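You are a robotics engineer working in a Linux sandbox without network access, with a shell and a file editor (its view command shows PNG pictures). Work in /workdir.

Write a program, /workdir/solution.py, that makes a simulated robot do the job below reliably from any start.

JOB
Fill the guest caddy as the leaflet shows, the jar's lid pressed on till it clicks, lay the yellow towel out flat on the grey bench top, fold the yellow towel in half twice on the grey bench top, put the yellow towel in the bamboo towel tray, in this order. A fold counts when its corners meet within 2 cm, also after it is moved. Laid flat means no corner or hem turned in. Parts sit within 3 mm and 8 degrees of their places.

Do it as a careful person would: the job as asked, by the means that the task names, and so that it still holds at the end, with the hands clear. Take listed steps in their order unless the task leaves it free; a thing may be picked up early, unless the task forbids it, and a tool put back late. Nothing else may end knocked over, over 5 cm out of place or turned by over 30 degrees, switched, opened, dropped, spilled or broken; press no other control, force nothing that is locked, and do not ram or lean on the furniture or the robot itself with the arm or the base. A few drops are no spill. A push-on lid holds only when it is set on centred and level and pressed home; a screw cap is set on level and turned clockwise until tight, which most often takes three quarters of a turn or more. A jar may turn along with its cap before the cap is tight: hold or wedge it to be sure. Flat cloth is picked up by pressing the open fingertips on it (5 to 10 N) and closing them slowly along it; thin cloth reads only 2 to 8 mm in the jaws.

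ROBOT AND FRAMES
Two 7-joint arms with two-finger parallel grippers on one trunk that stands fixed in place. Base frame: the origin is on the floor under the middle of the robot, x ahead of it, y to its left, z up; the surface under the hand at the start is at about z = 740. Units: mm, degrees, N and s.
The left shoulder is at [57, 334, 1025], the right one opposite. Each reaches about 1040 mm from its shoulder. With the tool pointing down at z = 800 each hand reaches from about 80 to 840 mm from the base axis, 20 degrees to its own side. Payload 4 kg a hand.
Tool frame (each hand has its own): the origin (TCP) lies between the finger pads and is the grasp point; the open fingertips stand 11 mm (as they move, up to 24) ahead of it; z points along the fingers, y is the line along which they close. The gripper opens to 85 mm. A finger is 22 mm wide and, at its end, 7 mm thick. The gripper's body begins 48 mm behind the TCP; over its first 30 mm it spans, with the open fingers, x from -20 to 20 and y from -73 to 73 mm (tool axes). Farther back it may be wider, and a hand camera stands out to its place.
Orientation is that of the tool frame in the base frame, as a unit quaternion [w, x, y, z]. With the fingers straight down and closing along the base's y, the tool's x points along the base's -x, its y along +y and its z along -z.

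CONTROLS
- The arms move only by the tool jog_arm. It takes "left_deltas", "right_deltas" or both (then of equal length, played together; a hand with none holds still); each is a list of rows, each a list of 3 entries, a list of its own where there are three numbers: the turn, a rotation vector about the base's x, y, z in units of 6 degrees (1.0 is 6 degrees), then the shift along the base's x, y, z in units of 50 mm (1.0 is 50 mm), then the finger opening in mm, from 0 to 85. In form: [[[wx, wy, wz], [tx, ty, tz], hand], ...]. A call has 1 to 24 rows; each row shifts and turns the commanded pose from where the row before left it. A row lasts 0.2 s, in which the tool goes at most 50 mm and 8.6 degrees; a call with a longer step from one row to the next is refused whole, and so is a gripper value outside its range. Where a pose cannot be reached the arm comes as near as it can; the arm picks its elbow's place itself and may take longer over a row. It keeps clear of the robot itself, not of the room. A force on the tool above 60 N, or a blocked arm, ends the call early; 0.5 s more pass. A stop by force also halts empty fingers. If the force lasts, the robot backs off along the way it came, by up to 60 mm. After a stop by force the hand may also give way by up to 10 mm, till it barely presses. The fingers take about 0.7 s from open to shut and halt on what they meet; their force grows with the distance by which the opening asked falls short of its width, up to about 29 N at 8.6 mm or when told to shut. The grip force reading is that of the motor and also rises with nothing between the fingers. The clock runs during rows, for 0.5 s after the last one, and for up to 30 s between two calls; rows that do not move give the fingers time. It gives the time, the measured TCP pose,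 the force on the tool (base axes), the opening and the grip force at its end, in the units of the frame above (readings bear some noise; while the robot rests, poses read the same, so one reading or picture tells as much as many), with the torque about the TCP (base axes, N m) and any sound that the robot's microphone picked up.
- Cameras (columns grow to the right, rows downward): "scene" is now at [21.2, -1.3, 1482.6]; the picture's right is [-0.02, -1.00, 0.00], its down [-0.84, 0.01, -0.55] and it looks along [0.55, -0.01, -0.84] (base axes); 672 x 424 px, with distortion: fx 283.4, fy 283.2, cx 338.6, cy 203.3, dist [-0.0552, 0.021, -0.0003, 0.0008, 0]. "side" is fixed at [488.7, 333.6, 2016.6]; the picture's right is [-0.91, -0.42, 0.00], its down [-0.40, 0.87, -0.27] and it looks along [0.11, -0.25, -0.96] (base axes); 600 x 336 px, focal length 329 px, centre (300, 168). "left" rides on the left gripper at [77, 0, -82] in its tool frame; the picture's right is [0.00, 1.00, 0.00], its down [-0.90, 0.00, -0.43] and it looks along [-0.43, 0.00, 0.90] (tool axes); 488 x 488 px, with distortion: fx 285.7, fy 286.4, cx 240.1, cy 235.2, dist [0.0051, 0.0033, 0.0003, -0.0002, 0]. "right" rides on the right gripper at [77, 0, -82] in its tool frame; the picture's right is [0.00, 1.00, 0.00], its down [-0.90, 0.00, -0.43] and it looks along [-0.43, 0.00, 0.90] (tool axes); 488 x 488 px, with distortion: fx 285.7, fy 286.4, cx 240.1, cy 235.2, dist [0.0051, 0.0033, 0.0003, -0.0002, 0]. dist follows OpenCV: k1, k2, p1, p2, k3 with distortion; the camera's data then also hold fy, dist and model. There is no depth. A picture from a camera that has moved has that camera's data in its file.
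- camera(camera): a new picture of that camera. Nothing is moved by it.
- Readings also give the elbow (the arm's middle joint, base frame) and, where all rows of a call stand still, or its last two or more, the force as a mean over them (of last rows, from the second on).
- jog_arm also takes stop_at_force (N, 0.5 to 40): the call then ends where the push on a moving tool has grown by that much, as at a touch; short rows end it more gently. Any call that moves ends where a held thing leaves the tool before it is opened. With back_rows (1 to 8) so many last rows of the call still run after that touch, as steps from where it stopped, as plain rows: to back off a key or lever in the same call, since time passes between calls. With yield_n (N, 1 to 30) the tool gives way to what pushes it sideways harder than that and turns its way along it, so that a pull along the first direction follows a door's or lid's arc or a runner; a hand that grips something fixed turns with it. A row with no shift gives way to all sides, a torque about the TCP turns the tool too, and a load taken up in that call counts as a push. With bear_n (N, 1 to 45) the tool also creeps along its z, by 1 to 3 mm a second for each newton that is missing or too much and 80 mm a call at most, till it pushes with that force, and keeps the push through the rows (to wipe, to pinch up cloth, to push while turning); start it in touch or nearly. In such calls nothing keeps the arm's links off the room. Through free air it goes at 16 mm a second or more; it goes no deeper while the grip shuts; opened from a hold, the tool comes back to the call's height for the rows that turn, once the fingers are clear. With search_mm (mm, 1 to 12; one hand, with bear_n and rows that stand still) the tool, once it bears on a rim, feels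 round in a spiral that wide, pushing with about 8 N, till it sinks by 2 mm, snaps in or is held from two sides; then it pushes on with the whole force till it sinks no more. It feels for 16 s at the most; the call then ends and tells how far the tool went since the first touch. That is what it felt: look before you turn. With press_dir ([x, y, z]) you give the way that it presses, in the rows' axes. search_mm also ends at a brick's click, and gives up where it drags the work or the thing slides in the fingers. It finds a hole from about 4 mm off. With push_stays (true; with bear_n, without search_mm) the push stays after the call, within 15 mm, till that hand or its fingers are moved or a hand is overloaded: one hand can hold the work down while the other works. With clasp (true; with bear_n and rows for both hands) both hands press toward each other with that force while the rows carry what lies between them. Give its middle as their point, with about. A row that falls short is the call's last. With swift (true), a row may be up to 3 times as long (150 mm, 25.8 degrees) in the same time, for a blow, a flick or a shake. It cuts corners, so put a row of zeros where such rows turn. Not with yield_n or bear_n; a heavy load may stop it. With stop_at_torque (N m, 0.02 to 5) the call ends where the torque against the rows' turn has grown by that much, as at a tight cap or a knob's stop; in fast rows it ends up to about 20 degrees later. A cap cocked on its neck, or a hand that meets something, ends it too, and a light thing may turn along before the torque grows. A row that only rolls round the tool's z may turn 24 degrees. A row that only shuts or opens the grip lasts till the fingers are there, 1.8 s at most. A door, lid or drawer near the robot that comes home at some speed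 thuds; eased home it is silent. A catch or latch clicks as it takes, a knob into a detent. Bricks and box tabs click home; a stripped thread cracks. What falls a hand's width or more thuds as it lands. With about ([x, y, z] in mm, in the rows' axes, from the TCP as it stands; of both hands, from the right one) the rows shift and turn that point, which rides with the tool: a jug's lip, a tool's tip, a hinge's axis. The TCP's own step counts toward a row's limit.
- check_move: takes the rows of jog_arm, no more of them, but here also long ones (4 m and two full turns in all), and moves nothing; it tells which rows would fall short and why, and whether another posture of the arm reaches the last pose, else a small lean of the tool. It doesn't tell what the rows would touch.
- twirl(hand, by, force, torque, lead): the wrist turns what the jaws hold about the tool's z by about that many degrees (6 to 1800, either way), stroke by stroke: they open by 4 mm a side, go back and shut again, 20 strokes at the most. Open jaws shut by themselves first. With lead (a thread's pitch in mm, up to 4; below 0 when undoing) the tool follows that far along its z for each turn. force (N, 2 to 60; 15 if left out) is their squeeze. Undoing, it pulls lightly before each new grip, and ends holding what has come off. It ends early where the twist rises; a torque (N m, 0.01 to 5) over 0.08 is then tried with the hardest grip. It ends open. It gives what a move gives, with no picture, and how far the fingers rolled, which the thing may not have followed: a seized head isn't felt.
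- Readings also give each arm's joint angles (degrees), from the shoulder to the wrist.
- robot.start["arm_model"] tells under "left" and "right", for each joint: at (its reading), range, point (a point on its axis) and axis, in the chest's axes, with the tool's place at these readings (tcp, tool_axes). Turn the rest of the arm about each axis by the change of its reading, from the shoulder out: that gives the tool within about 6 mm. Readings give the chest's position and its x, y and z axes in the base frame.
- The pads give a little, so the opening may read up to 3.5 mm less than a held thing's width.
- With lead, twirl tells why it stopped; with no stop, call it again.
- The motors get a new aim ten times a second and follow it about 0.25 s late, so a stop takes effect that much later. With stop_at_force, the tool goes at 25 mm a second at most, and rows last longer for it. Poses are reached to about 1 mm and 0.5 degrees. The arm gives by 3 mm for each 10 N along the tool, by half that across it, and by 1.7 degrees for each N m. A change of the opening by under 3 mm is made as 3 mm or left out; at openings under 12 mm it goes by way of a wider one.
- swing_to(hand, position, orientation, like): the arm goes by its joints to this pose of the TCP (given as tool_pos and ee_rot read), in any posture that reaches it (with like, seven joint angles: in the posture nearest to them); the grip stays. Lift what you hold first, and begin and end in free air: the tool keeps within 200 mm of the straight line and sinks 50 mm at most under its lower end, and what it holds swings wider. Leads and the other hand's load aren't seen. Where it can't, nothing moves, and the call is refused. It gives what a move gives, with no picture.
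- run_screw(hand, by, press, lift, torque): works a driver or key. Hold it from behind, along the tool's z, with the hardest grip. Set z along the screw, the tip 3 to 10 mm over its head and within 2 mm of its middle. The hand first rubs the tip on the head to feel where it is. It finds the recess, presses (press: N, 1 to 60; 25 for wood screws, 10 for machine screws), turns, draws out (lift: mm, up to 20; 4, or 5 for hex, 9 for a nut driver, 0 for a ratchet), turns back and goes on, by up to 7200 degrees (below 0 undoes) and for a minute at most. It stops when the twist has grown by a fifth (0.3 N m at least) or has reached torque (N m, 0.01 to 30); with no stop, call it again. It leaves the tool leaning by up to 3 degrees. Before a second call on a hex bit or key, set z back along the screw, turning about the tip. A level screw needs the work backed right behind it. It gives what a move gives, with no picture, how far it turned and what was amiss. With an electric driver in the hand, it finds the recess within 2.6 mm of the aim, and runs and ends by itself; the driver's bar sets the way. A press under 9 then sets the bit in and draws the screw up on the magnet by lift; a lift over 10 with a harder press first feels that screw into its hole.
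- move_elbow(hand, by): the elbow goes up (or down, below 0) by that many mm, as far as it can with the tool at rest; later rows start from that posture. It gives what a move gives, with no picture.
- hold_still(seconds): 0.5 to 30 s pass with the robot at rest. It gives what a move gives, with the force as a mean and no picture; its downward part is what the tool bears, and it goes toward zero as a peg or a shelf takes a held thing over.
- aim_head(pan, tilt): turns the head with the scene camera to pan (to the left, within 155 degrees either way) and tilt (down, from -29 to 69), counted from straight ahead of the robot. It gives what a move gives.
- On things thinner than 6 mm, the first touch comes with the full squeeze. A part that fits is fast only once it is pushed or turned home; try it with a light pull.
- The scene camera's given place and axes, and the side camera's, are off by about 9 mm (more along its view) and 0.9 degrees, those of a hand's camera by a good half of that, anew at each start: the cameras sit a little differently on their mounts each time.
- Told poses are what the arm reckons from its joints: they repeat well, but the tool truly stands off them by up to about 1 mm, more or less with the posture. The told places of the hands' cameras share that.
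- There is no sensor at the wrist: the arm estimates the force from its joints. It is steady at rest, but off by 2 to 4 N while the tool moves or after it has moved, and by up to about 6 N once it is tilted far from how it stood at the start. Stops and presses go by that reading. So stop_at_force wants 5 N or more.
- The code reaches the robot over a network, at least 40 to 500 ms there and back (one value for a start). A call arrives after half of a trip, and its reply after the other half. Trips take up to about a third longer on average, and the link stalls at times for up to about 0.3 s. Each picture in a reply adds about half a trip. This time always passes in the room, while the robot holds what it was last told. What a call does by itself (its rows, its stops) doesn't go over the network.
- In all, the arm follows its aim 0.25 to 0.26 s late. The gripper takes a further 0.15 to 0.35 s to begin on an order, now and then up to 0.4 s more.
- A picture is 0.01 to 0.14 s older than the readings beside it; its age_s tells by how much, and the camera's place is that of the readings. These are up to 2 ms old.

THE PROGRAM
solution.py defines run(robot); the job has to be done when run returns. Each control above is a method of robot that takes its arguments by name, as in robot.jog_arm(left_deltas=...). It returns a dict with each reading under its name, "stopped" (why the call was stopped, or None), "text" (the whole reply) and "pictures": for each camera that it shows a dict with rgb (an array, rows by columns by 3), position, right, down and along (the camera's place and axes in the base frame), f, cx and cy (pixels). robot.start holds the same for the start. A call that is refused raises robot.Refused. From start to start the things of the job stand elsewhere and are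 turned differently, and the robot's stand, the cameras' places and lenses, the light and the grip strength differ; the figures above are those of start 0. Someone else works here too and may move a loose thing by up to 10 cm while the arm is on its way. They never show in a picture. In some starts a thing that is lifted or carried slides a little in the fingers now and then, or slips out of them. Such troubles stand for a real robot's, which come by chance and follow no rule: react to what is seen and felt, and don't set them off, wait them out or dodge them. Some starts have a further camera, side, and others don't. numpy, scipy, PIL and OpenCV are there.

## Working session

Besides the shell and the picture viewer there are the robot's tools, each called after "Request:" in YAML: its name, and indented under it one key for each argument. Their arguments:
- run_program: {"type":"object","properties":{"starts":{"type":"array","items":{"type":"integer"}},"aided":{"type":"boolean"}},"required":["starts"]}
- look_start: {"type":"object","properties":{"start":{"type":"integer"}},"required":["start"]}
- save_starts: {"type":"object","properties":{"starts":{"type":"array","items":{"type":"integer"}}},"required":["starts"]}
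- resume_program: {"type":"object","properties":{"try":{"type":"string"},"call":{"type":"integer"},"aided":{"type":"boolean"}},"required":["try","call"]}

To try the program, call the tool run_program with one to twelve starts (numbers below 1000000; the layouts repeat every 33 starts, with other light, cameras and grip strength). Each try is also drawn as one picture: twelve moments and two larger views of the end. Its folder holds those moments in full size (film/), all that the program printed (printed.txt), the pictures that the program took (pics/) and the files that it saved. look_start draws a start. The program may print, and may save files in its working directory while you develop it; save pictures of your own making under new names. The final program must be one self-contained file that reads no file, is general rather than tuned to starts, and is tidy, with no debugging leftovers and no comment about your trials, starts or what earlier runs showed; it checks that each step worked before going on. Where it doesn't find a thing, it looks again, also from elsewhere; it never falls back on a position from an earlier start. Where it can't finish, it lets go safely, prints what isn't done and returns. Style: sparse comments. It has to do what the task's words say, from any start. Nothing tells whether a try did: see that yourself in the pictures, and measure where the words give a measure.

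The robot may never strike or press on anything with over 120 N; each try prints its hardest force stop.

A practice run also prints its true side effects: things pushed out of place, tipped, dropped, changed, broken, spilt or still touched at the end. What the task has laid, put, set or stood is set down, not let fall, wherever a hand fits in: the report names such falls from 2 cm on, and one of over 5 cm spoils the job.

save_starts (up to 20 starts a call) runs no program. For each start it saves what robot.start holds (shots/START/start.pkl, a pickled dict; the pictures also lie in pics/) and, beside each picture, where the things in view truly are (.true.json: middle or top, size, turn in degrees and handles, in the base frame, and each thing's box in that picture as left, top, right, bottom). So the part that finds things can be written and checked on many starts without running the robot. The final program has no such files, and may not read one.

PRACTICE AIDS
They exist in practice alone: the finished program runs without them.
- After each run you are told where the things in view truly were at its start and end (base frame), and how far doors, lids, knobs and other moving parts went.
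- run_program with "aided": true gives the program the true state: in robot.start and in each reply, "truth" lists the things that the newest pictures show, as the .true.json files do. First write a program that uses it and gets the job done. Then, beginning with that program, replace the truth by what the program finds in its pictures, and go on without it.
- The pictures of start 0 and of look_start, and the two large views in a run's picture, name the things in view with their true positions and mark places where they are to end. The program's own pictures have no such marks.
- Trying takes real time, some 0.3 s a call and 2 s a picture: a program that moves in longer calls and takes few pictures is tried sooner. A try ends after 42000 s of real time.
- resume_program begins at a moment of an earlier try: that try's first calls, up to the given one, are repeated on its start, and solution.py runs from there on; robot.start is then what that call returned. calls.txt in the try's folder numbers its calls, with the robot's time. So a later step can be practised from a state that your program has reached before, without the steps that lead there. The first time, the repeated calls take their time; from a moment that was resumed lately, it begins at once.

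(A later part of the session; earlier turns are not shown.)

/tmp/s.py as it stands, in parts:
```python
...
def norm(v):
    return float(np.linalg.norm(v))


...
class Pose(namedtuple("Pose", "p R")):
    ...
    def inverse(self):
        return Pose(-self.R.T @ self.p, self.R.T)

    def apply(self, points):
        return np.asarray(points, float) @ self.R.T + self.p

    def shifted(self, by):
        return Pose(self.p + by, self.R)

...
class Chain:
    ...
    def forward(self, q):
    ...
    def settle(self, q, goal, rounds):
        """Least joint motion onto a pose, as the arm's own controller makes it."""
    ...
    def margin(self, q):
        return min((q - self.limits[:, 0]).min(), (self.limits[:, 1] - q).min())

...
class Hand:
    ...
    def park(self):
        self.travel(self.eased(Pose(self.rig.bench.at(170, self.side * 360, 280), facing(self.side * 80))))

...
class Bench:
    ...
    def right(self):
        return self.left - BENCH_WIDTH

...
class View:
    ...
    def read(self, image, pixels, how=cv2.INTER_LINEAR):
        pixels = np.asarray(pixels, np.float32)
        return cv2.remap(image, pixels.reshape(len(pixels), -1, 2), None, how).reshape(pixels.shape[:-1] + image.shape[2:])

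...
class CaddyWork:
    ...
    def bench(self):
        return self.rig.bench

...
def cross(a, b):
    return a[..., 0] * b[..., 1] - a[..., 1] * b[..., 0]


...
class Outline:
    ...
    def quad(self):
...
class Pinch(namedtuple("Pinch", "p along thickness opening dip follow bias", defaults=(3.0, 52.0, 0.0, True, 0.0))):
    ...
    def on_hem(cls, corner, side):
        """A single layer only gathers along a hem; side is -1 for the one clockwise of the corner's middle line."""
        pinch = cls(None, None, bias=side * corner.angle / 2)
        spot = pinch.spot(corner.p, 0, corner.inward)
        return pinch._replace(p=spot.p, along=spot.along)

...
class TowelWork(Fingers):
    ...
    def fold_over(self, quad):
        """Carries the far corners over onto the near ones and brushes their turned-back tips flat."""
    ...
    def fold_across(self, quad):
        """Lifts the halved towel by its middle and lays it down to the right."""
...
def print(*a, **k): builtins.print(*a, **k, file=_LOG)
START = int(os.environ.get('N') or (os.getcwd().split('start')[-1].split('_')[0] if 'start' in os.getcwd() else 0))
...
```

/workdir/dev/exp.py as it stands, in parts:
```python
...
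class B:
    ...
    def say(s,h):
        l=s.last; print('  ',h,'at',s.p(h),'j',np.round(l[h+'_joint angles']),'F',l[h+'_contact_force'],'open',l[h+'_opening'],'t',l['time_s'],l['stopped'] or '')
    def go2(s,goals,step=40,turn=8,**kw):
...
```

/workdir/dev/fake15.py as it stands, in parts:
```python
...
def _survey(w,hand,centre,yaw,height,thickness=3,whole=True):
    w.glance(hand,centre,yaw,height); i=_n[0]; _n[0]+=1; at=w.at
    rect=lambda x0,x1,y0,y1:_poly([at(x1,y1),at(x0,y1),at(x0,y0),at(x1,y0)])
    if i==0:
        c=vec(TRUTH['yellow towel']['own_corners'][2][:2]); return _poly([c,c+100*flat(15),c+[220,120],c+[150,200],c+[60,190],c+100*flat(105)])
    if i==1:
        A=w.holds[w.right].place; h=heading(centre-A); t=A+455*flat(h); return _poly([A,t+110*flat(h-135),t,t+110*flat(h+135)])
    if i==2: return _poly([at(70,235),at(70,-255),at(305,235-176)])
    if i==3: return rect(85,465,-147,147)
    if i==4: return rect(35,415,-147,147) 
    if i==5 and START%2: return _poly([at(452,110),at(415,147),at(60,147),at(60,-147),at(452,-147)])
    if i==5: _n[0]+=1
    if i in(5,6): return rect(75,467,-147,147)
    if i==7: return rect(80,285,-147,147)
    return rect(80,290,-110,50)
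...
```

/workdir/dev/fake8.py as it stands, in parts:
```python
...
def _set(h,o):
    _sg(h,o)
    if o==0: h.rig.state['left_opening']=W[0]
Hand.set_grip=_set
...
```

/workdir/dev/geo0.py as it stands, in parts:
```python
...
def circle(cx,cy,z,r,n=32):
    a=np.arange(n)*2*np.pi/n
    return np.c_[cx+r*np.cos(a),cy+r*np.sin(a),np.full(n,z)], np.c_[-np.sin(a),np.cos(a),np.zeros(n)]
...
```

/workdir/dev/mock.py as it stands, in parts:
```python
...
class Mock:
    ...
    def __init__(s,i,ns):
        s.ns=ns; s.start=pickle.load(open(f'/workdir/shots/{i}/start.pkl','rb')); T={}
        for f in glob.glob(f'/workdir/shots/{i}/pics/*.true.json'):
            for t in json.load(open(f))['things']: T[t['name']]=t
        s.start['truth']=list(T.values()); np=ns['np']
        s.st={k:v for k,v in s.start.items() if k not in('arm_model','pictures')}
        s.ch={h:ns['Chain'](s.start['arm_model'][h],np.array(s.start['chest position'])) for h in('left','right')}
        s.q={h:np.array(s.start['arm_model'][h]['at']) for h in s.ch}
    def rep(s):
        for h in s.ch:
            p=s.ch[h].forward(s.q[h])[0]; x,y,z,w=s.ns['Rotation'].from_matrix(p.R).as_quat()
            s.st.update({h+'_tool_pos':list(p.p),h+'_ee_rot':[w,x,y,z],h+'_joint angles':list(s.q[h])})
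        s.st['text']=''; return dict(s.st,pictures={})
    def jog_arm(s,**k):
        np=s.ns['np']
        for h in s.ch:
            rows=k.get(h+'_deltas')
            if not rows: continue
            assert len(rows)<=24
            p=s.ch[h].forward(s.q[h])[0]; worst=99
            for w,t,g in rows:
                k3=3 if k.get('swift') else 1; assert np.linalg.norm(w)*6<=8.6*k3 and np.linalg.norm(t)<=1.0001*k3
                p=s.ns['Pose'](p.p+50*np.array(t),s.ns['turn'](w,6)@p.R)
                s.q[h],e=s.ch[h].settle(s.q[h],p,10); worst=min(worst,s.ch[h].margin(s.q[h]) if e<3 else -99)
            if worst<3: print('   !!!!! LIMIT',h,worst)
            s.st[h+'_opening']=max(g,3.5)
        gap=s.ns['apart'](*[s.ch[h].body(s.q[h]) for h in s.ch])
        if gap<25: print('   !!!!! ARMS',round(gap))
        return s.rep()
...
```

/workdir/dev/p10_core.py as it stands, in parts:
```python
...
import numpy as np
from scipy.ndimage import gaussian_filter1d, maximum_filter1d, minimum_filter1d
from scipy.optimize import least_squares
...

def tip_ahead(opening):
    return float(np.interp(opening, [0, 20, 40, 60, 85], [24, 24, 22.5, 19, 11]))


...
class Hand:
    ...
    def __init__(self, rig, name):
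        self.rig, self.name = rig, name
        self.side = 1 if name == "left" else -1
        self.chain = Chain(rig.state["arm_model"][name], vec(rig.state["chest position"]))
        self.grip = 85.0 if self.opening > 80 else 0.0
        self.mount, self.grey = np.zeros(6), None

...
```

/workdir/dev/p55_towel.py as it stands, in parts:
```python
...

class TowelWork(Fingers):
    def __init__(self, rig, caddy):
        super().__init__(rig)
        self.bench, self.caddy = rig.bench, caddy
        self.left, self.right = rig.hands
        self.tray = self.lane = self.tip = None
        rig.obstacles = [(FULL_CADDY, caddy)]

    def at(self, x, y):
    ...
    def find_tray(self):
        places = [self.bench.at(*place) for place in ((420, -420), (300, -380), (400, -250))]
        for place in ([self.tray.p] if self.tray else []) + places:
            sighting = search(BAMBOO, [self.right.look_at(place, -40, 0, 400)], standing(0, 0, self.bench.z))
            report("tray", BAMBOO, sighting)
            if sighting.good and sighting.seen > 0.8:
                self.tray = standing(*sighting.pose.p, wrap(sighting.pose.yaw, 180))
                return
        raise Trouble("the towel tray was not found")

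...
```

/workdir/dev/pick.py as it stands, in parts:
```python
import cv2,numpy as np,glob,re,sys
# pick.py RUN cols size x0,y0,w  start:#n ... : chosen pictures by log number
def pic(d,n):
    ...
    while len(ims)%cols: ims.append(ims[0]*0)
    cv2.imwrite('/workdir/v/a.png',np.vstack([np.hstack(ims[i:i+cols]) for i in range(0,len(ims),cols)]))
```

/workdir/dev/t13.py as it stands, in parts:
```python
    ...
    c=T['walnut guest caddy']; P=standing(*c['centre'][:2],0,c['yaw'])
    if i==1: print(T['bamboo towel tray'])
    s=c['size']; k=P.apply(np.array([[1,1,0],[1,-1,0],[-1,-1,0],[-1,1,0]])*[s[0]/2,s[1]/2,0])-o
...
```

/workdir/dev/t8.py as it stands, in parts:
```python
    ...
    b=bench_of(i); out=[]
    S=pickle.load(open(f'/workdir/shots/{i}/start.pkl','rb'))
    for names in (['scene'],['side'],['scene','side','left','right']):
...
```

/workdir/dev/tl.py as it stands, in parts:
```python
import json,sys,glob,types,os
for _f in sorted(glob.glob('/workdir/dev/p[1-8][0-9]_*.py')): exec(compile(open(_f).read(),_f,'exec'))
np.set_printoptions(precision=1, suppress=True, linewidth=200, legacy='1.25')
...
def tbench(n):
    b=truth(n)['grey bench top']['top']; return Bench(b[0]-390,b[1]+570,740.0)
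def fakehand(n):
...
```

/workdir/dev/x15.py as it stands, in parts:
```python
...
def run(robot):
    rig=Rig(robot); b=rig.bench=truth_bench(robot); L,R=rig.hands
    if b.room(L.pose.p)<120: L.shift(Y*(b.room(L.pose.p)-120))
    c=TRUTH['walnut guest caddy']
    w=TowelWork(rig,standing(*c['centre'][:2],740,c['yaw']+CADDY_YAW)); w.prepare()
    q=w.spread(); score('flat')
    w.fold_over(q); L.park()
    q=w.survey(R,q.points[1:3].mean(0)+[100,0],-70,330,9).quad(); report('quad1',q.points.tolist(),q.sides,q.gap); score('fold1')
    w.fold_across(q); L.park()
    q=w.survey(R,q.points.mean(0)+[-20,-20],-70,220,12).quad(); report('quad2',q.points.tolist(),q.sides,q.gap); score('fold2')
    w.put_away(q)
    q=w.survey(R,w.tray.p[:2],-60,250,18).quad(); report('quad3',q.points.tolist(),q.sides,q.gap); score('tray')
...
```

```bash
mkdir -p /workdir/toy; cd /workdir/toy; cat > toy.py <<'E'
"""Own rough cloth model, for trying motions offline."""
import mujoco, numpy as np, cv2, time
from scipy.spatial.transform import Rotation
NX,NY,C=13,10,0.03267
def xml(young=2e4,mass=0.05,fc=0.8,fb=0.8,fp=1.0,dt=0.002,damp=0.002,tray=None):
    hands=''.join(f'''
<body name="{h}m" mocap="true" pos="0.3 {y} 1.3"><body name="{h}" gravcomp="1">
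<joint name="{h}x" type="slide" axis="1 0 0" stiffness="6700" damping="150"/><joint name="{h}y" type="slide" axis="0 1 0" stiffness="6700" damping="150"/>
<joint name="{h}z" type="slide" axis="0 0 1" stiffness="3300" damping="120"/><inertial pos="0 0 0" mass="1" diaginertia=".01 .01 .01"/>
<geom class="f" size=".02 .04 .02" pos="0 0 -.092"/>
'''+''.join(f'''<body gravcomp="1"><joint name="{h}{k}" type="slide" axis="0 {s} 0" damping="60" armature=".3" range="-.001 .0425"/>
<geom class="f" size=".011 .0035 .019" pos="0 {s*.0035} -.019"/><geom class="f" size=".012 .008 .016" pos="0 {s*.016} -.054"/></body>''' for k,s in(('a',1),('b',-1)))+'</body></body>' for h,y in(('left',.5),('right',-.8)))
    act=''.join(f'<position joint="{h}{k}" kp="6700" forcerange="-29 29"/>' for h in('left','right') for k in'ab')
    eq=''.join(f'<joint joint1="{h}a" joint2="{h}b" solref=".004 1"/>' for h in('left','right'))
    t=''
    if tray is not None:
        t=f'<body pos="{tray[0]/1e3} {tray[1]/1e3} .74"><geom type="box" size=".13 .105 .003" pos="0 0 .003"/>'+''.join(
          f'<geom type="box" size=".0035 .105 .014" pos="{s*.1265} 0 .014"/><geom type="box" size=".13 .0035 .014" pos="0 {s*.1015} .014"/>' for s in(1,-1))+'</body>'
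    return f'''<mujoco><option timestep="{dt}" integrator="implicitfast" solver="CG" iterations="60" tolerance="1e-6" cone="pyramidal" density="1.2" viscosity="0.00002"/><size memory="60M"/>
<default><geom friction="{fb} .005 .0001" solref=".004 1" solimp=".95 .99 .001"/><default class="f"><geom type="box" mass=".03" priority="1" friction="{fp} .005 .0001" contype="2" conaffinity="1" solimp=".99 .999 .001"/></default></default>
<worldbody><geom type="plane" size="2 2 .1" pos="0 0 .74"/>{t}{hands}
<flexcomp name="t" type="grid" count="{NX} {NY} 1" spacing="{C} {C} .01" pos="0 0 .743" mass="{mass}" radius=".003" dim="2">
<contact condim="3" solref=".004 1" solimp=".95 .99 .001" selfcollide="auto" friction="{fc} .005 .0001" internal="false"/>
<edge equality="true" solref=".004 1" solimp=".98 .995 .001"/><elasticity young="{young}" poisson="0" thickness=".002" damping="{damp}" elastic2d="bend"/></flexcomp>
</worldbody><equality>{eq}</equality><actuator>{act}</actuator></mujoco>'''
class Toy:
    def __init__(s,**k):
        s.m=mujoco.MjModel.from_xml_string(xml(**k)); s.d=mujoco.MjData(s.m); mujoco.mj_forward(s.m,s.d)
        s.rest=s.d.flexvert_xpos.copy(); s.adr=np.array([s.m.jnt_qposadr[s.m.body_jntadr[b]] for b in s.m.flex_vertbodyid])
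        s.tri=s.m.flex_elem.reshape(-1,3); s.m.dof_damping[s.adr[0]:]=k.get('mass',.05)/130*1.5
    @property
    def v(s): return s.d.flexvert_xpos.reshape(NX,NY,3)*1e3
    def set(s,v):
        s.d.qpos[s.adr[:,None]+np.arange(3)]=np.reshape(v,(-1,3))/1e3-s.rest; s.d.qvel[:]=0; mujoco.mj_forward(s.m,s.d)
    def run(s,t): mujoco.mj_step(s.m,s.d,int(t/s.m.opt.timestep))
if __name__=='__main__':
    np.set_printoptions(precision=0,suppress=True,linewidth=200)
    for young in (3e3,1e4,3e4,1e5):
        t=Toy(young=young); v=t.v.copy(); r=20
        sarc=v[...,0].copy(); a=np.clip(sarc/r,-np.pi/2,np.pi/2); rest=np.abs(sarc)-np.abs(a)*r
        v[...,0]=r*np.cos(a)-rest; v[...,2]=743+r+r*np.sin(a); t.set(v)
        t0=time.time(); t.run(2); print(young,'wall',round(time.time()-t0,1),t.d.ncon); print(t.v[:,4,0]); print(t.v[:,4,2]-740)
E
timeout 500 python3 toy.py
```

```text
3000.0 wall 3.8 100
[-165. -132.  -99.  -67.  -34.   -1.   31.    1.  -31.  -64.  -97. -129. -162.]
[ 3.  3.  3.  3.  3.  3.  3. 15.  9.  9.  9.  9.  9.]
10000.0 wall 4.0 100
[-165. -132.  -99.  -67.  -34.   -1.   31.    1.  -31.  -64.  -97. -129. -162.]
[ 3.  3.  3.  3.  3.  3.  3. 15.  9.  9.  9.  9.  9.]
30000.0 wall 4.1 100
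[-165. -132.  -99.  -67.  -34.   -1.   31.    1.  -31.  -64.  -97. -129. -162.]
[ 3.  3.  3.  3.  3.  3.  3. 15.  9.  9.  9.  9.  9.]
100000.0 wall 3.9 100
[-165. -132.  -99.  -67.  -34.   -1.   31.    1.  -31.  -64.  -97. -129. -162.]
[ 3.  3.  3.  3.  3.  3.  3. 15.  9.  9.  9.  9.  9.]
```

```bash
cd /workdir/toy; cat > t1.py <<'E'
from toy import *
np.set_printoptions(precision=0,suppress=True,linewidth=200)
for young in (1e3,1e4,1e5,4e5):
    t=Toy(young=young); v=t.v.copy(); r=16
    print('bend',np.abs(t.m.flex_bending).max()*1e6)
    sarc=v[...,1].copy(); a=np.clip(sarc/r,-np.pi/2,np.pi/2); rest=np.abs(sarc)-np.abs(a)*r
    v[...,1]=r*np.cos(a)-rest; v[...,2]=743+r+r*np.sin(a); t.set(v)
    t0=time.time(); t.run(2); print(young,'wall',round(time.time()-t0,1),t.d.ncon,t.d.solver_niter[0]); print(t.v[6,:,1]); print(t.v[6,:,2]-740)
print(t.tri[:4])
for i,n in enumerate(dir(mujoco.mjtTimer)):
    pass
E
timeout 500 python3 t1.py
```

```text
bend 1873.836640233392
1000.0 wall 4.0 100 0
[-122.  -89.  -57.  -24.    9.   -2.  -23.  -56.  -88. -121.]
[ 3.  3.  3.  3.  3. 34.  9.  9.  9.  9.]
bend 18738.36640233392
10000.0 wall 4.0 100 0
[-122.  -89.  -57.  -24.    9.   -2.  -23.  -56.  -89. -121.]
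[ 3.  3.  3.  3.  3. 34.  9.  9.  9.  9.]
bend 187383.66402333922
100000.0 wall 3.6 100 0
[-122.  -89.  -57.  -24.    9.   -2.  -24.  -57.  -89. -122.]
[ 3.  3.  3.  3.  3. 34.  9.  9.  9.  9.]
bend 749534.6560933569
400000.0 wall 3.5 100 0
[-122.  -89.  -57.  -24.    9.    5.  -25.  -55.  -88. -121.]
[ 3.  3.  3.  3.  3. 35. 24. 11.  9.  9.]
[[ 0 10 11]
 [ 0 11  1]
 [ 1 11 12]
 [ 1 12  2]]
```

```bash
cd /workdir; grep -nE "camera|SCORE|pinched" runs/032_start13/log.txt | sed -e 's/  */ /g' | cut -c1-150 | tail -32; ls runs/032_start13 runs/032_start13/film
```

```text
84: > pinched [6.5]
87:#63 camera scene ('[[299, -25, 812], [239, -289, 783], [253, -309, 1117], [266, -18, 1113]]', 0.09, 1155.0)
93:#69 camera right ('[[302, 4, 743], [283, -295, 744], [661, -305, 743], [658, -37, 743]]', 0.92, 769.0)
103: > pinched [4.1, 6.0]
106:#78 camera scene ('[[695, -16, 1117], [694, -301, 1115], [717, -307, 788], [685, -13, 788]]', 0.08, 1150.0)
114:#86 camera right ('[[271, -20, 743], [297, -307, 743], [664, -311, 743], [666, -12, 743]]', 0.99, 760.0)
124: > pinched [4.3, 6.5]
127:#95 camera scene ('[[248, -18, 781], [237, -312, 787], [251, -307, 1116], [251, -15, 1115]]', 0.09, 1148.0)
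134:#102 camera right ('[[285, -14, 743], [286, -311, 745], [681, -299, 743], [625, -18, 743]]', 0.95, 769.0)
148:#113 camera right ('[[244, -12, 743], [250, -311, 745], [648, -303, 743], [642, -7, 743]]', 1.0, 746.0)
151:SCORE flat open 1.0 top 746.0 spread 498 [[244, -12, 743], [250, -311, 745], [648, -303, 743], [642, -7, 743]]
158: > pinched [4.3, 6.0]
161:#121 camera right ('[[257, -12, 743], [261, -311, 745], [325, -306, 753], [322, -12, 753]]', 0.5, 778.0)
162:#122 camera left ('[[257, -12, 743], [261, -311, 745], [325, -306, 753], [322, -12, 753]]', 0.5, 778.0)
167:#127 camera right ('[[256, -12, 743], [261, -311, 744], [251, -303, 748], [252, -14, 748]]', 0.51, 758.0)
168:#128 camera left ('[[256, -12, 743], [261, -311, 744], [251, -303, 748], [252, -14, 748]]', 0.51, 758.0)
172:#132 camera right ('[[256, -12, 743], [261, -311, 744], [251, -303, 748], [252, -14, 748]]', 0.51, 758.0)
175:SCORE fold1 open 0.51 top 758.0 spread 299 [[256, -12, 743], [261, -311, 744], [251, -303, 748], [252, -14, 748]]
182: > pinched [9.1, 8.4]
185:#140 camera right ('[[261, -75, 804], [265, -86, 766], [257, -97, 789], [259, -51, 813]]', 0.1, 941.0)
186:#141 camera left ('[[261, -74, 804], [265, -84, 766], [257, -96, 789], [259, -51, 813]]', 0.1, 941.0)
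189:#144 camera right ('[[260, -110, 759], [266, -108, 743], [253, -124, 743], [257, -113, 763]]', 0.23, 793.0)
190:#145 camera left ('[[260, -110, 759], [266, -108, 743], [253, -124, 743], [257, -113, 763]]', 0.23, 793.0)
195:#150 camera right ('[[260, -110, 758], [266, -108, 743], [253, -124, 743], [257, -112, 763]]', 0.27, 779.0)
198:SCORE fold2 open 0.27 top 779.0 spread 21 [[260, -110, 758], [266, -108, 743], [253, -124, 743], [257, -112, 763]]
204: > pinched [9.1]
205:#155 camera right ('[[292, -140, 771], [315, -123, 745], [257, -122, 743], [297, -147, 800]]', 0.26, 800.0)
208:#158 camera scene ('[[414, -233, 1019], [436, -216, 992], [280, -237, 787], [416, -241, 1047]]', 0.16, 1047.0)
213:#163 camera right ('[[567, -423, 791], [587, -404, 755], [554, -526, 749], [570, -430, 810]]', 0.25, 810.0)
216:#166 camera right ('[[532, -395, 754], [538, -361, 749], [554, -526, 749], [525, -405, 762]]', 0.29, 786.0)
219:#169 camera right ('[[532, -395, 754], [538, -361, 749], [554, -526, 749], [525, -405, 762]]', 0.29, 786.0)
222:SCORE tray open 0.29 top 786.0 spread 166 [[532, -395, 754], [538, -361, 749], [554, -526, 749], [525, -405, 762]]
runs/032_start13:
calls.txt
film
film.png
log.txt
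pics
printed.txt
solution.py

runs/032_start13/film:
00_0s.png
01_30s.png
02_60s.png
03_81s.png
04_114s.png
05_150s.png
06_179s.png
07_232s.png
08_296s.png
09_341s.png
10_424s.png
11_493s.png
```

```bash
cd /workdir/toy; cat > t2.py <<'E'
from toy import *
import toy
base=toy.xml
for name,rep in (('auto',{}),('sap',{'"auto"':'"sap"'}),('bvh',{'"auto"':'"bvh"'}),('none',{'"auto"':'"none"'}),('euler',{'implicitfast':'Euler'}),('newton',{'"CG"':'"Newton"'}),('it20',{'iterations="60"':'iterations="20"'})):
    def x(**k):
        s=base(**k)
        for a,b in rep.items(): s=s.replace(a,b)
        return s
    toy.xml=x
    t=Toy(young=1e5); v=t.v.copy(); r=16
    sarc=v[...,1].copy(); a=np.clip(sarc/r,-np.pi/2,np.pi/2); rest=np.abs(sarc)-np.abs(a)*r
    v[...,1]=r*np.cos(a)-rest; v[...,2]=743+r+r*np.sin(a); t.set(v)
    t0=time.time(); t.run(.6); w=time.time()-t0
    o=[]
    for f in (mujoco.mj_kinematics,mujoco.mj_flex,mujoco.mj_collision,mujoco.mj_fwdPosition,mujoco.mj_fwdVelocity,mujoco.mj_fwdConstraint,mujoco.mj_forward):
        t0=time.time()
        for _ in range(50): f(t.m,t.d)
        o.append(round((time.time()-t0)*20,2))
    print(name,round(w/.6,2),t.d.ncon,t.d.nefc,t.d.solver_niter[0],o)
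E
timeout 500 python3 t2.py
```

```text
auto 1.75 100 747 0 [0.01, 0.04, 1.47, 1.65, 0.08, 1.71, 3.82]
sap 2.67 100 747 0 [0.01, 0.09, 2.24, 2.63, 0.08, 1.79, 3.78]
bvh 1.89 100 747 0 [0.01, 0.04, 1.45, 1.74, 0.08, 1.73, 3.67]
none 0.85 50 547 0 [0.01, 0.04, 0.11, 0.19, 0.12, 1.22, 1.55]
euler 1.46 100 747 0 [0.01, 0.03, 1.42, 1.6, 0.05, 1.38, 3.5]
newton 3.07 100 747 0 [0.01, 0.03, 1.17, 1.48, 0.07, 2.98, 4.59]
it20 5.21 15 407 0 [0.01, 0.05, 0.19, 0.32, 0.09, 0.35, 0.58]WARNING: Nan, Inf or huge value in QACC at DOF 299. The simulation is unstable. Time = 0.1000.
```

```bash
cd /workdir/toy; sed -i 's/integrator="implicitfast"/integrator="Euler"/; s/iterations="60"/iterations="100"/; s/young=2e4/young=1e5/; s/dt=0.002/dt=0.0025/; s/damp=0.002/damp=0/; s/solref=".004 1"/solref=".005 1"/g' toy.py
cat > sim.py <<'E'
"""My toy cloth behind the robot's interface. usage: sim.py START EXPERIMENT.py [k=v ...]"""
import pickle,json,glob,sys,os,subprocess
from toy import *
def draw(v,tri,hands=(),view='top',size=260,centre=None,span=520,label=''):
    v=v.reshape(-1,3); c=(v.min(0)+v.max(0))/2 if centre is None else np.array(centre,float)
    A={'top':[[0,-1,0],[-1,0,0],[0,0,1]],'x':[[1,0,0],[0,0,-1],[0,-1,0]],'y':[[0,-1,0],[0,0,-1],[-1,0,0]],
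       'o':[[.5,-.866,0],[-.5,-.29,-.816],[-.707,-.408,.577]]}[view]; A=np.array(A,float)
    im=np.full((size,size,3),235,np.uint8); k=size/span; px=lambda p:(((p-c)@A.T)[...,:2]*k+size/2)*16
    if view in 'xy': r=int(px(np.array([0,0,740.]))[1]/16); im[max(r,0):]=200
    faces=[]
    for t in tri:
        p=v[t]; n=np.cross(p[1]-p[0],p[2]-p[0]); d=n@A[2]/np.linalg.norm(n)
        faces.append(((p@A[2]).mean(),p,tuple((.55+.45*abs(d))*np.array((60,220,250) if d>0 else (120,200,120))),(60,90,90)))
    for p in hands: faces.append(((p@A[2]).mean(),p,None,(200,0,0)))
    for _,p,col,ec in sorted(faces,key=lambda f:f[0]+1e4*(f[2] is None)):
        q=cv2.convexHull(px(p).astype(np.int32))
        if col: cv2.fillConvexPoly(im,q,col,cv2.LINE_AA,4)
        cv2.polylines(im,[q],True,ec,1,cv2.LINE_AA,4)
    for i in (0,NY-1,len(v)-NY,len(v)-1): cv2.circle(im,tuple((px(v[i])/16).astype(int).tolist()),2,(0,0,255),-1)
    cv2.putText(im,label,(2,11),0,.4,(0,0,200)); im[-1]=im[:,-1]=0; return im
class Sim:
    class Refused(Exception): pass
    def __init__(s,i,ns,**k):
        s.ns=ns; s.start=pickle.load(open(f'/workdir/shots/{i}/start.pkl','rb')); T={}
        for f in glob.glob(f'/workdir/shots/{i}/pics/*.true.json'):
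            for t in json.load(open(f))['things']: T[t['name']]=t
        s.start['truth']=list(T.values()); s.toy=Toy(tray=T['bamboo towel tray']['top'],**k); s.time=0; s.shots=[]
        s.st={k:v for k,v in s.start.items() if k not in('arm_model','pictures','truth')}
        s.ch={h:ns['Chain'](s.start['arm_model'][h],np.array(s.start['chest position'])) for h in('left','right')}
        s.q={h:np.array(s.start['arm_model'][h]['at']) for h in s.ch}; s.cmd={h:s.ch[h].forward(s.q[h])[0] for h in s.ch}
        s.g={h:85. for h in s.ch}; s.aim=dict(s.g); s.F={h:np.zeros(3) for h in s.ch}; s.calm=0; s.place()
        for h in s.ch:
            for k in 'ab': s.toy.d.joint(h+k).qpos=.0425
    def opening(s,h): return float(s.toy.d.joint(h+'a').qpos[0]+s.toy.d.joint(h+'b').qpos[0])*1e3
    def bend(s,h): return np.array([s.toy.d.joint(h+a).qpos[0] for a in 'xyz'])*1e3
    def place(s,poses=None):
        for i,h in enumerate(('left','right')):
            p=(poses or s.cmd)[h]; s.toy.d.mocap_pos[i]=p.apply([0,0,s.ns['tip_ahead'](s.opening(h))])/1e3
            s.toy.d.mocap_quat[i]=Rotation.from_matrix(p.R).as_quat(scalar_first=True); s.toy.d.ctrl[2*i:2*i+2]=(s.g[h] if s.g[h]>.5 else -6)/2e3
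    def pose(s,h): return s.cmd[h].shifted(s.cmd[h].R@s.bend(h))
    def advance(s,goals,seconds,bear=None,press=None,stop=None):
        t=s.toy; a=dict(s.cmd); creep={h:0. for h in goals}; v=t.v.reshape(-1,3)
        near=min(np.linalg.norm(v-p.apply([0,0,24]),axis=1).min() for p in [*a.values(),*goals.values()])<75
        n=int(round(seconds/t.m.opt.timestep)); dt=seconds/n
        if not near and s.calm>.3 and bear is None:
            s.cmd.update(goals); s.g.update(s.aim); s.time+=seconds
            for h in s.ch:
                for k in 'ab': t.d.joint(h+k).qpos=s.g[h]/2e3
            s.place(); return creep
        rv={h:s.ns['rotvec'](goals[h].R@a[h].R.T) for h in goals}
        for i in range(n):
            for h in s.ch:
                shutting=s.aim[h]<s.g[h]
                s.g[h]+=np.clip(s.aim[h]-s.g[h],-120*dt,120*dt)
                if h in goals:
                    if bear:
                        f=-s.F[h]@press; sp=np.clip(2*(bear-f),-40,40) if f>.5 else max(16,2*bear)
                        creep[h]+=dt*(min(sp,0) if shutting else sp)
                    u=(i+1)/n; s.cmd[h]=s.ns['Pose'](a[h].p+u*(goals[h].p-a[h].p)+(creep[h]*press if bear else 0),s.ns['turn'](rv[h],u)@a[h].R)
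                    s.F[h]+=.15*(s.cmd[h].R@(s.bend(h)*[6.7,6.7,3.3])-s.F[h])
            s.place(); mujoco.mj_step(t.m,t.d); s.time+=dt
            if stop and any(-s.F[h]@s.ns['unit'](goals[h].p-a[h].p)>stop for h in goals): return None
        s.calm=s.calm+seconds if np.abs(t.v.reshape(-1,3)-v).max()<3*seconds else 0
        if s.film: s.snap('%.1f'%s.time)
        return creep
    film=False
    def rep(s,stopped=None):
        for h in s.ch:
            p=s.pose(h); s.st.update({h+'_tool_pos':list(p.p),h+'_ee_rot':list(Rotation.from_matrix(p.R).as_quat(scalar_first=True)),h+'_joint angles':list(s.q[h]),
                h+'_opening':round(max(0,s.opening(h)-3.5*(s.g[h]<1)),1),h+'_contact_force':list(s.F[h])})
        v=s.toy.v; c=v[[-1,-1,0,0],[-1,0,0,-1]]
        s.st.update(text='',stopped=stopped,time_s=round(s.time,1))
        return dict(s.st,pictures={},truth=[dict(name='yellow towel',own_corners=c.round().tolist(),top_z=round(v[...,2].max()),lies_open=round(s.mask().sum()*4/392/294,2))])
    def mask(s,eye=None):
        m=np.zeros((600,900),np.uint8); v=s.toy.v.reshape(-1,3)
        if eye is not None: v=eye+(v-eye)*((743-eye[2])/(v[:,2:]-eye[2]))
        for t in s.toy.tri: cv2.fillConvexPoly(m,((v[t][:,1::-1]+[900,0])*8).astype(np.int32),1,8,4)
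        return m
    def jog_arm(s,bear_n=None,press_dir=None,stop_at_force=None,swift=False,**k):
        rows={h:k[h+'_deltas'] for h in s.ch if k.get(h+'_deltas')}; press=np.array(press_dir or (0,0,-1),float); stopped=None
        goal={h:s.pose(h) for h in rows}
        for i in range(len(next(iter(rows.values())))):
            sec=.2
            for h in rows:
                w,t,g=rows[h][i]; k3=3 if swift else 1; assert np.linalg.norm(w)*6<=8.6*k3 and np.linalg.norm(t)<=1.0001*k3
                goal[h]=s.ns['Pose'](goal[h].p+50*np.array(t),s.ns['turn'](w,6)@goal[h].R)
                s.q[h],e=s.ch[h].settle(s.q[h],goal[h],10)
                if e>3 or s.ch[h].margin(s.q[h])<3: print('   !!!!! LIMIT',h)
                if stop_at_force: sec=max(sec,np.linalg.norm(t)*2)
                if not np.any(np.abs(t)>1e-3) and not np.any(np.abs(w)>1e-3): sec=max(sec,abs(g-s.g[h])/120+.1)
                s.aim[h]=g
            creep=s.advance(goal,sec,bear_n,press,stop_at_force)
            if creep is None: stopped='touch'; break
            goal={h:goal[h].shifted(creep[h]*press) for h in goal}
        s.advance({h:s.cmd[h] for h in rows},.4)
        return s.rep(stopped)
    def swing_to(s,hand,position,orientation,like):
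        s.q[hand]=np.array(like); s.advance({hand:s.ch[hand].forward(s.q[hand])[0]},1); return s.rep()
    def hold_still(s,seconds): s.advance({},seconds); return s.rep()
    def snap(s,label=''):
        d,m=s.toy.d,s.toy.m; B=np.array([[x,y,z] for x in(-1,1) for y in(-1,1) for z in(-1,1)])
        pads=[(d.geom_xpos[g]+(B*m.geom_size[g])@d.geom_xmat[g].reshape(3,3).T)*1e3 for g in range(m.ngeom) if m.geom_contype[g]==2 and m.geom_size[g][1]<.01]
        s.shots.append((label,s.toy.v.copy(),pads))
    def camera(s,camera): return dict(s.rep(),pictures={camera:s.start['pictures'].get(camera)})
def sheet(shots,tri,views=('x',),cols=6,path='/workdir/v/a.png',**k):
    ims=[draw(v,tri,p,w,label=l,**k) for l,v,p in shots for w in views]
    while len(ims)%cols: ims.append(ims[0]*0)
    cv2.imwrite(path,np.vstack([np.hstack(ims[i:i+cols]) for i in range(0,len(ims),cols)]))
def load(start=11,**k):
    src=''.join(open(f).read() for f in sorted(glob.glob('/workdir/dev/p[1-8][0-9]_*.py')))
    ns={'report':lambda *a:None,'note':lambda *a:None}; exec(compile(src,'src','exec'),ns); np.set_printoptions(precision=0,suppress=True,linewidth=200,legacy='1.25')
    sim=Sim(start,ns,**k); rig=ns['Rig'](sim); T={t['name']:t for t in sim.start['truth']}; b=T['grey bench top']['top']; c=T['walnut guest caddy']
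    rig.bench=ns['Bench'](b[0]-390,b[1]+570,740.); w=ns['TowelWork'](rig,ns['standing'](*c['centre'][:2],740,c['yaw']))
    w.tray=ns['standing'](*T['bamboo towel tray']['top'][:2],740); w.lane=rig.bench.middle-160
    def survey(hand,centre,yaw,height,thickness=3,whole=True):
        sim.hold_still(.5); m=sim.mask(np.r_[centre,740+height+80]); cells=max(cv2.findContours(m,cv2.RETR_EXTERNAL,cv2.CHAIN_APPROX_NONE)[0],key=len)[:,0,::-1]
        return ns['Outline'](ns['gaussian_filter1d'](cells*2.-[0,900],1.2,axis=0,mode='wrap'),np.zeros(len(cells)))
    w.survey=survey
    return sim,w,ns
def flat_at(sim,x,y,yaw=0):
    a=np.radians(yaw); R=np.array([[np.cos(a),-np.sin(a),0],[np.sin(a),np.cos(a),0],[0,0,1]])
    sim.toy.set((sim.toy.rest*1e3)@R.T+[x,y,0]); sim.calm=0
def corners(sim): return sim.toy.v[[-1,0,0,-1],[-1,-1,0,0]]
E
cat > e1.py <<'E'
from sim import *
sim,w,ns=load(); flat_at(sim,480,-170); ns['report']=print
w.left.park(); w.right.park(); t0=time.time()
carry=w.carry
def c2(*a,**k): carry(*a,**k); sim.snap('%.1f'%sim.time)
w.carry=c2
pinch=w.pinch
def p2(*a,**k): pinch(*a,**k); sim.snap('pinch')
w.pinch=p2
q=w.survey(w.right,[480,-170],0,470).quad(); print(q.points,q.gap)
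w.fold_over(q); sim.snap('end'); print(corners(sim),sim.time,time.time()-t0)
q=w.survey(w.right,[380,-170],0,330).quad(); w.fold_across(q); sim.snap('end');print(corners(sim),sim.time,time.time()-t0)
sheet(sim.shots,sim.toy.tri,'o',cols=5,size=240,span=450)
E
OMP_NUM_THREADS=1 timeout 550 python3 e1.py
```

```text
[[ 676.  -22.]
 [ 284.  -24.]
 [ 284. -316.]
 [ 676. -316.]] 1.1047967522509303
plan 1.2 [('right', 90, 0, 45, array([ 645., -305.])), ('left', -90, 0, -45, array([645., -33.]))]
pinched [0, 0]
pinched [0, 0]Traceback (most recent call last):
  File "/workdir/toy/e1.py", line 11, in <module>
    w.fold_over(q); sim.snap('end'); print(corners(sim),sim.time,time.time()-t0)
    ~~~~~~~~~~~^^^
  File "src", line 1665, in fold_over
  File "/workdir/toy/e1.py", line 8, in p2
    def p2(*a,**k): pinch(*a,**k); sim.snap('pinch')
                    ~~~~~^^^^^^^^
  File "src", line 1414, in pinch
Trouble: the pinch caught no cloth
```

```bash
cd /workdir/toy; cat > e2.py <<'E'
from sim import *
sim,w,ns=load(); flat_at(sim,480,-170); ns['report']=print
w.left.park(); w.right.park(); t0=time.time()
q=w.survey(w.right,[480,-170],0,470).quad(); P=ns['Pinch']
path=lambda hold:[]
play=w.rig.play
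def p2(*a,**k):
    sim.film='bear_n' in k; play(*a,**k); 
    if sim.film: print(sim.opening('right'),sim.F['right'],sim.pose('right').apply([0,0,24]))
w.rig.play=p2
try: w.pinch(path,{w.right:P.on_hem(q.corners[3],1)})
except Exception as e: print(e)
sheet(sim.shots[2:20],sim.toy.tri,'x',cols=6,size=200,span=130,centre=(645,-305,770))
E
OMP_NUM_THREADS=1 timeout 550 python3 e2.py
```

```text
plan 0.0 [('right', 90, 0, 45, array([ 645., -305.]))]
52.01282001833875 [-0. -0. 10.] [ 645. -305.  738.]
-2.59535651394702 [ 0. -0. 10.] [ 623. -305.  744.]
pinched [0]
51.88242305818612 [-0.  0.  7.] [ 645. -305.  739.]
-2.3536104193918925 [ 0. -0. 10.] [ 623. -305.  742.]
pinched [0]
the pinch caught no cloth
```

View /workdir/v/a.png

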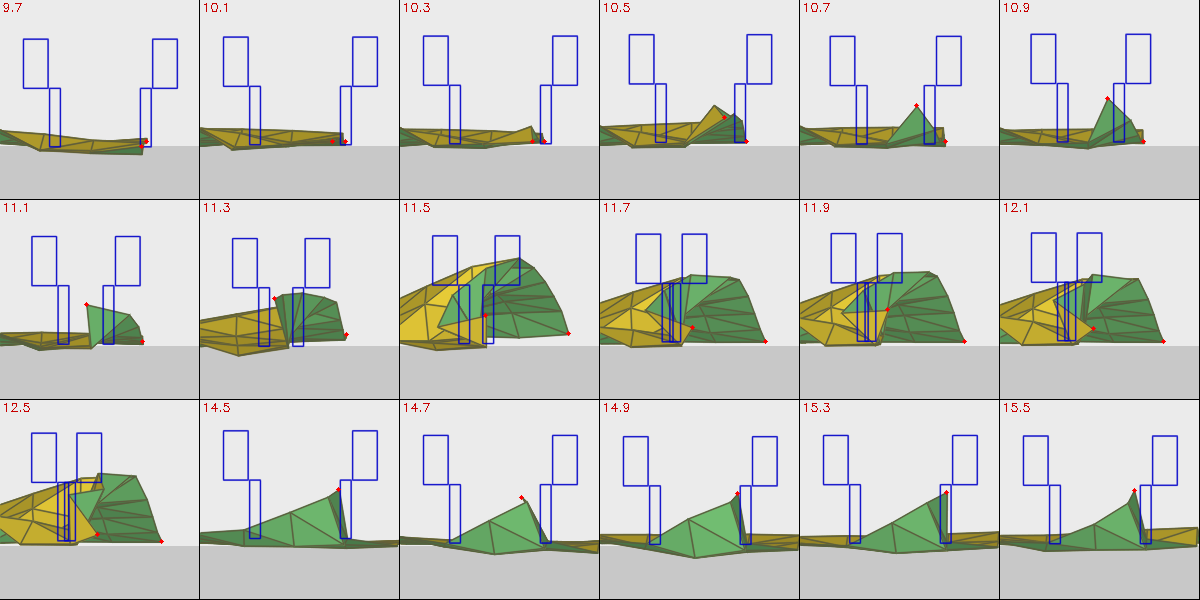

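```bash
cd /workdir/toy; sed -i 's/solimp=".95 .99 .001"/solimp=".99 .9995 .001"/g; s/solimp=".99 .999 .001"/solimp=".99 .9995 .001"/; s/solimp=".98 .995 .001"/solimp=".99 .9995 .001"/; s/solver="CG"/solver="Newton"/; s/iterations="100" tolerance="1e-6"/iterations="30" tolerance="1e-7"/; s/mass=0.05/mass=0.06/' toy.py; sed -i 's/<geom type="plane" size="2 2 .1" pos="0 0 .74"\/>/<geom type="box" size="1 1 .1" pos=".5 0 .64"\/>/' toy.py; time OMP_NUM_THREADS=1 timeout 550 python3 e2.py
```

```text
plan 0.0 [('right', 90, 0, 45, array([ 645., -305.]))]
52.02905444052996 [-0.  0.  6.] [ 645. -305.  738.]
4.451871901860189 [ 0.  0. 10.] [ 623. -305.  740.]
pinched [1.0]
50.050391569290426 [-0. -0.  7.] [ 645. -305.  737.]
4.452464837728339 [ 0.  0. 10.] [ 623. -305.  740.]
pinched [1.0]
the pinch caught no cloth
real	0m48.979s
user	0m48.697s
sys	0m0.109s
```

View /workdir/v/a.png

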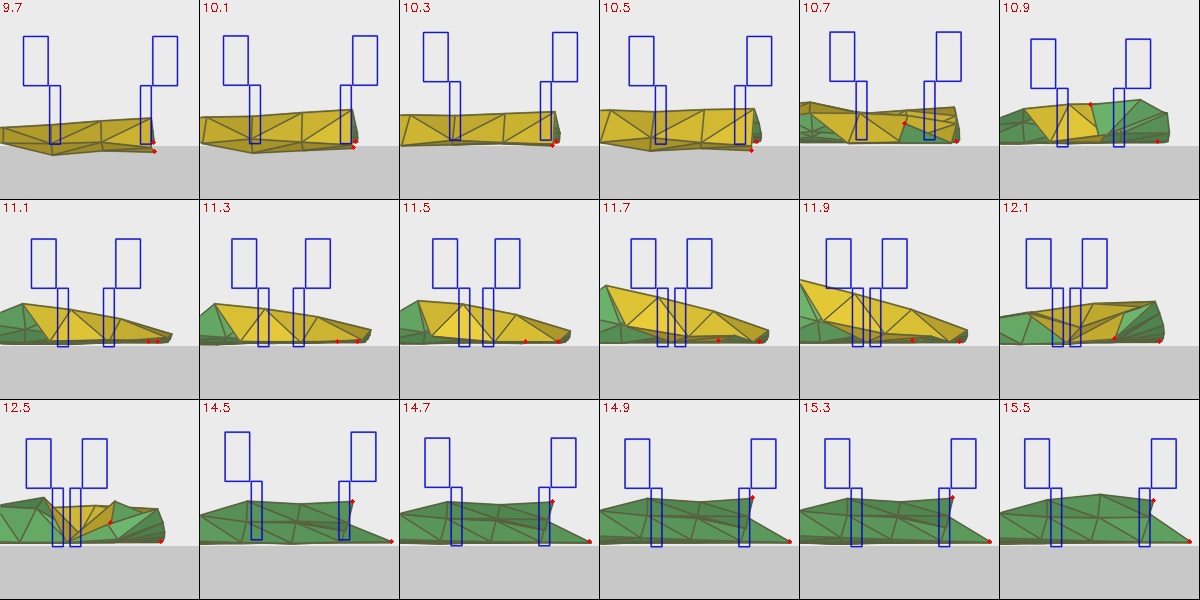

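```bash
cd /workdir/toy; python3 - <<'E'
s=open('toy.py').read()
a=s.index('<flexcomp'); b=s.index('</worldbody>')
s=s[:a]+'{bodies}'+s[b:]
s=s.replace('</worldbody><equality>','''</worldbody><deformable><flex name="t" dim="2" radius=".003" body="{' '.join(f'v{i}' for i in range(NX*NY))}" vertex="{'0 0 0 '*(NX*NY)}" element="{elem}">
<contact condim="3" solref=".005 1" solimp=".95 .998 .002" selfcollide="auto" friction="{fc} .005 .0001" internal="false" contype="1" conaffinity="1"/>
<elasticity young="{young}" poisson="0" thickness=".002" damping="{damp}" elastic2d="bend"/></flex></deformable><equality><flex flex="t" solref=".005 1" solimp=".98 .999 .001"/>''')
s=s.replace('<geom type="box" size="1 1 .1" pos=".5 0 .64"/>','<geom type="plane" size="2 2 .1" pos="0 0 .74" contype="4" conaffinity="2"/>')
s=s.replace("    t=''\n","""    t=''
    bodies=''.join(f'<body name="v{i*NY+j}" pos="{(i-6)*C} {(j-4.5)*C} .743"><joint type="slide" axis="1 0 0"/><joint type="slide" axis="0 1 0"/><joint type="slide" axis="0 0 1"/><geom size=".003" mass="{mass/130}" contype="0" conaffinity="4"/></body>' for i in range(NX) for j in range(NY))
    elem=' '.join(f'{k} {k+NY} {k+NY+1} {k} {k+NY+1} {k+1}' for i in range(NX-1) for j in range(NY-1) for k in [i*NY+j])
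""")
s=s.replace('<geom type="box" size=".13 .105 .003" pos="0 0 .003"/>','<geom type="box" size=".13 .105 .003" pos="0 0 .003" contype="4" conaffinity="2"/>')
s=s.replace('contype="2" conaffinity="1" solimp=".99 .9995 .001"','contype="2" conaffinity="1" solimp=".98 .999 .001"')
open('toy.py','w').write(s)
E
time OMP_NUM_THREADS=1 timeout 550 python3 e2.py
```

```text
plan 0.0 [('right', 90, 0, 45, array([ 645., -307.]))]
51.992100786527615 [ 0. -0.  9.] [ 645. -307.  741.]
-3.3062632915510406 [ 0. -0. 10.] [ 623. -307.  745.]
pinched [0]
52.00421619556107 [ 0. -0.  9.] [ 645. -307.  741.]
-3.293237055727347 [-0.  0. 10.] [ 623. -307.  745.]
pinched [0]
the pinch caught no cloth
real	0m13.762s
user	0m13.310s
sys	0m0.144s
```

View /workdir/v/a.png

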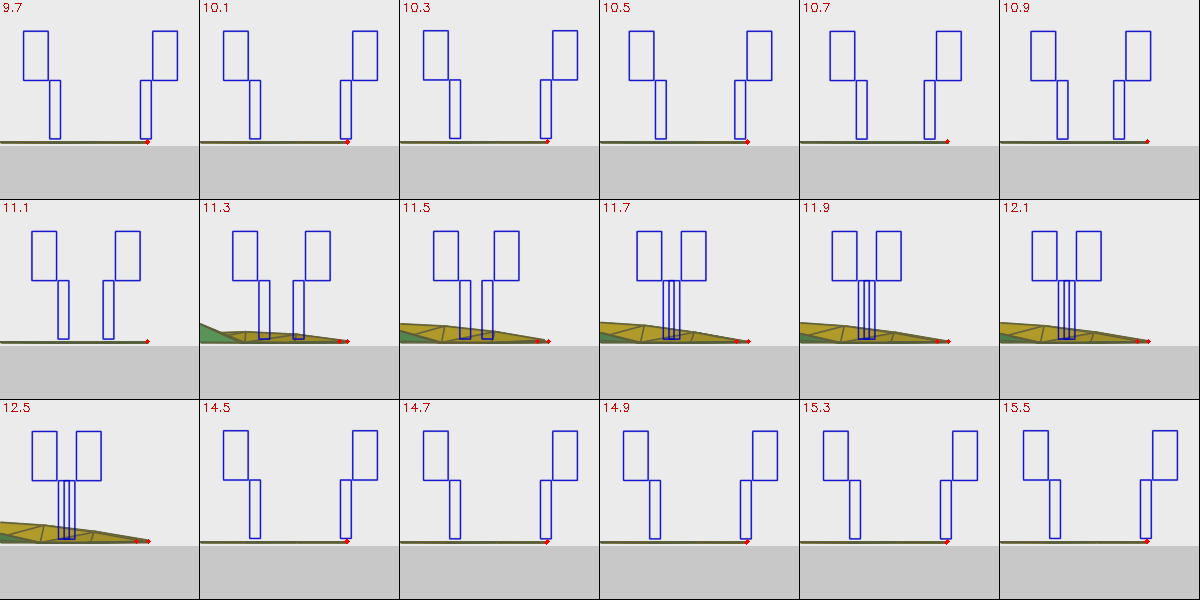

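```bash
cd /workdir/toy; python3 - <<'E'
s=open('sim.py').read()
s=s.replace("        for i in range(n):\n","""        t.d.xfrc_applied[:]=0
        for h in goals:
            if bear and s.aim[h]<s.g[h] and s.g[h]>25:
                l=a[h].inverse().apply(v); m=(abs(l[:,0])<22)&(abs(l[:,1])<s.opening(h)/2-9)&(l[:,2]>-5)&(l[:,2]<45)
                t.d.xfrc_applied[t.m.flex_vertbodyid[m],2]=.08
        for i in range(n):
""")
open('sim.py','w').write(s)
E
sed -i 's/fb=0.8,fp=1.0/fb=0.55,fp=1.3/; s/fc=0.8/fc=0.6/; s/friction="{fp} .005 .0001" contype="2" conaffinity="1"/friction="{fp} .005 .0001" contype="2" conaffinity="1"/' toy.py
time OMP_NUM_THREADS=1 timeout 550 python3 e2.py
```

```text
plan 0.0 [('right', 90, 0, 45, array([ 645., -307.]))]
51.99152150878735 [ 0. -0.  9.] [ 645. -307.  741.]
-3.3059907604880534 [ 0. -0. 10.] [ 623. -307.  745.]
pinched [0]
52.00417432322889 [ 0. -0.  9.] [ 645. -307.  741.]
-3.2920666028913113 [ 0. -0. 10.] [ 623. -307.  745.]
pinched [0]
the pinch caught no cloth
real	0m15.517s
user	0m15.279s
sys	0m0.097s
```

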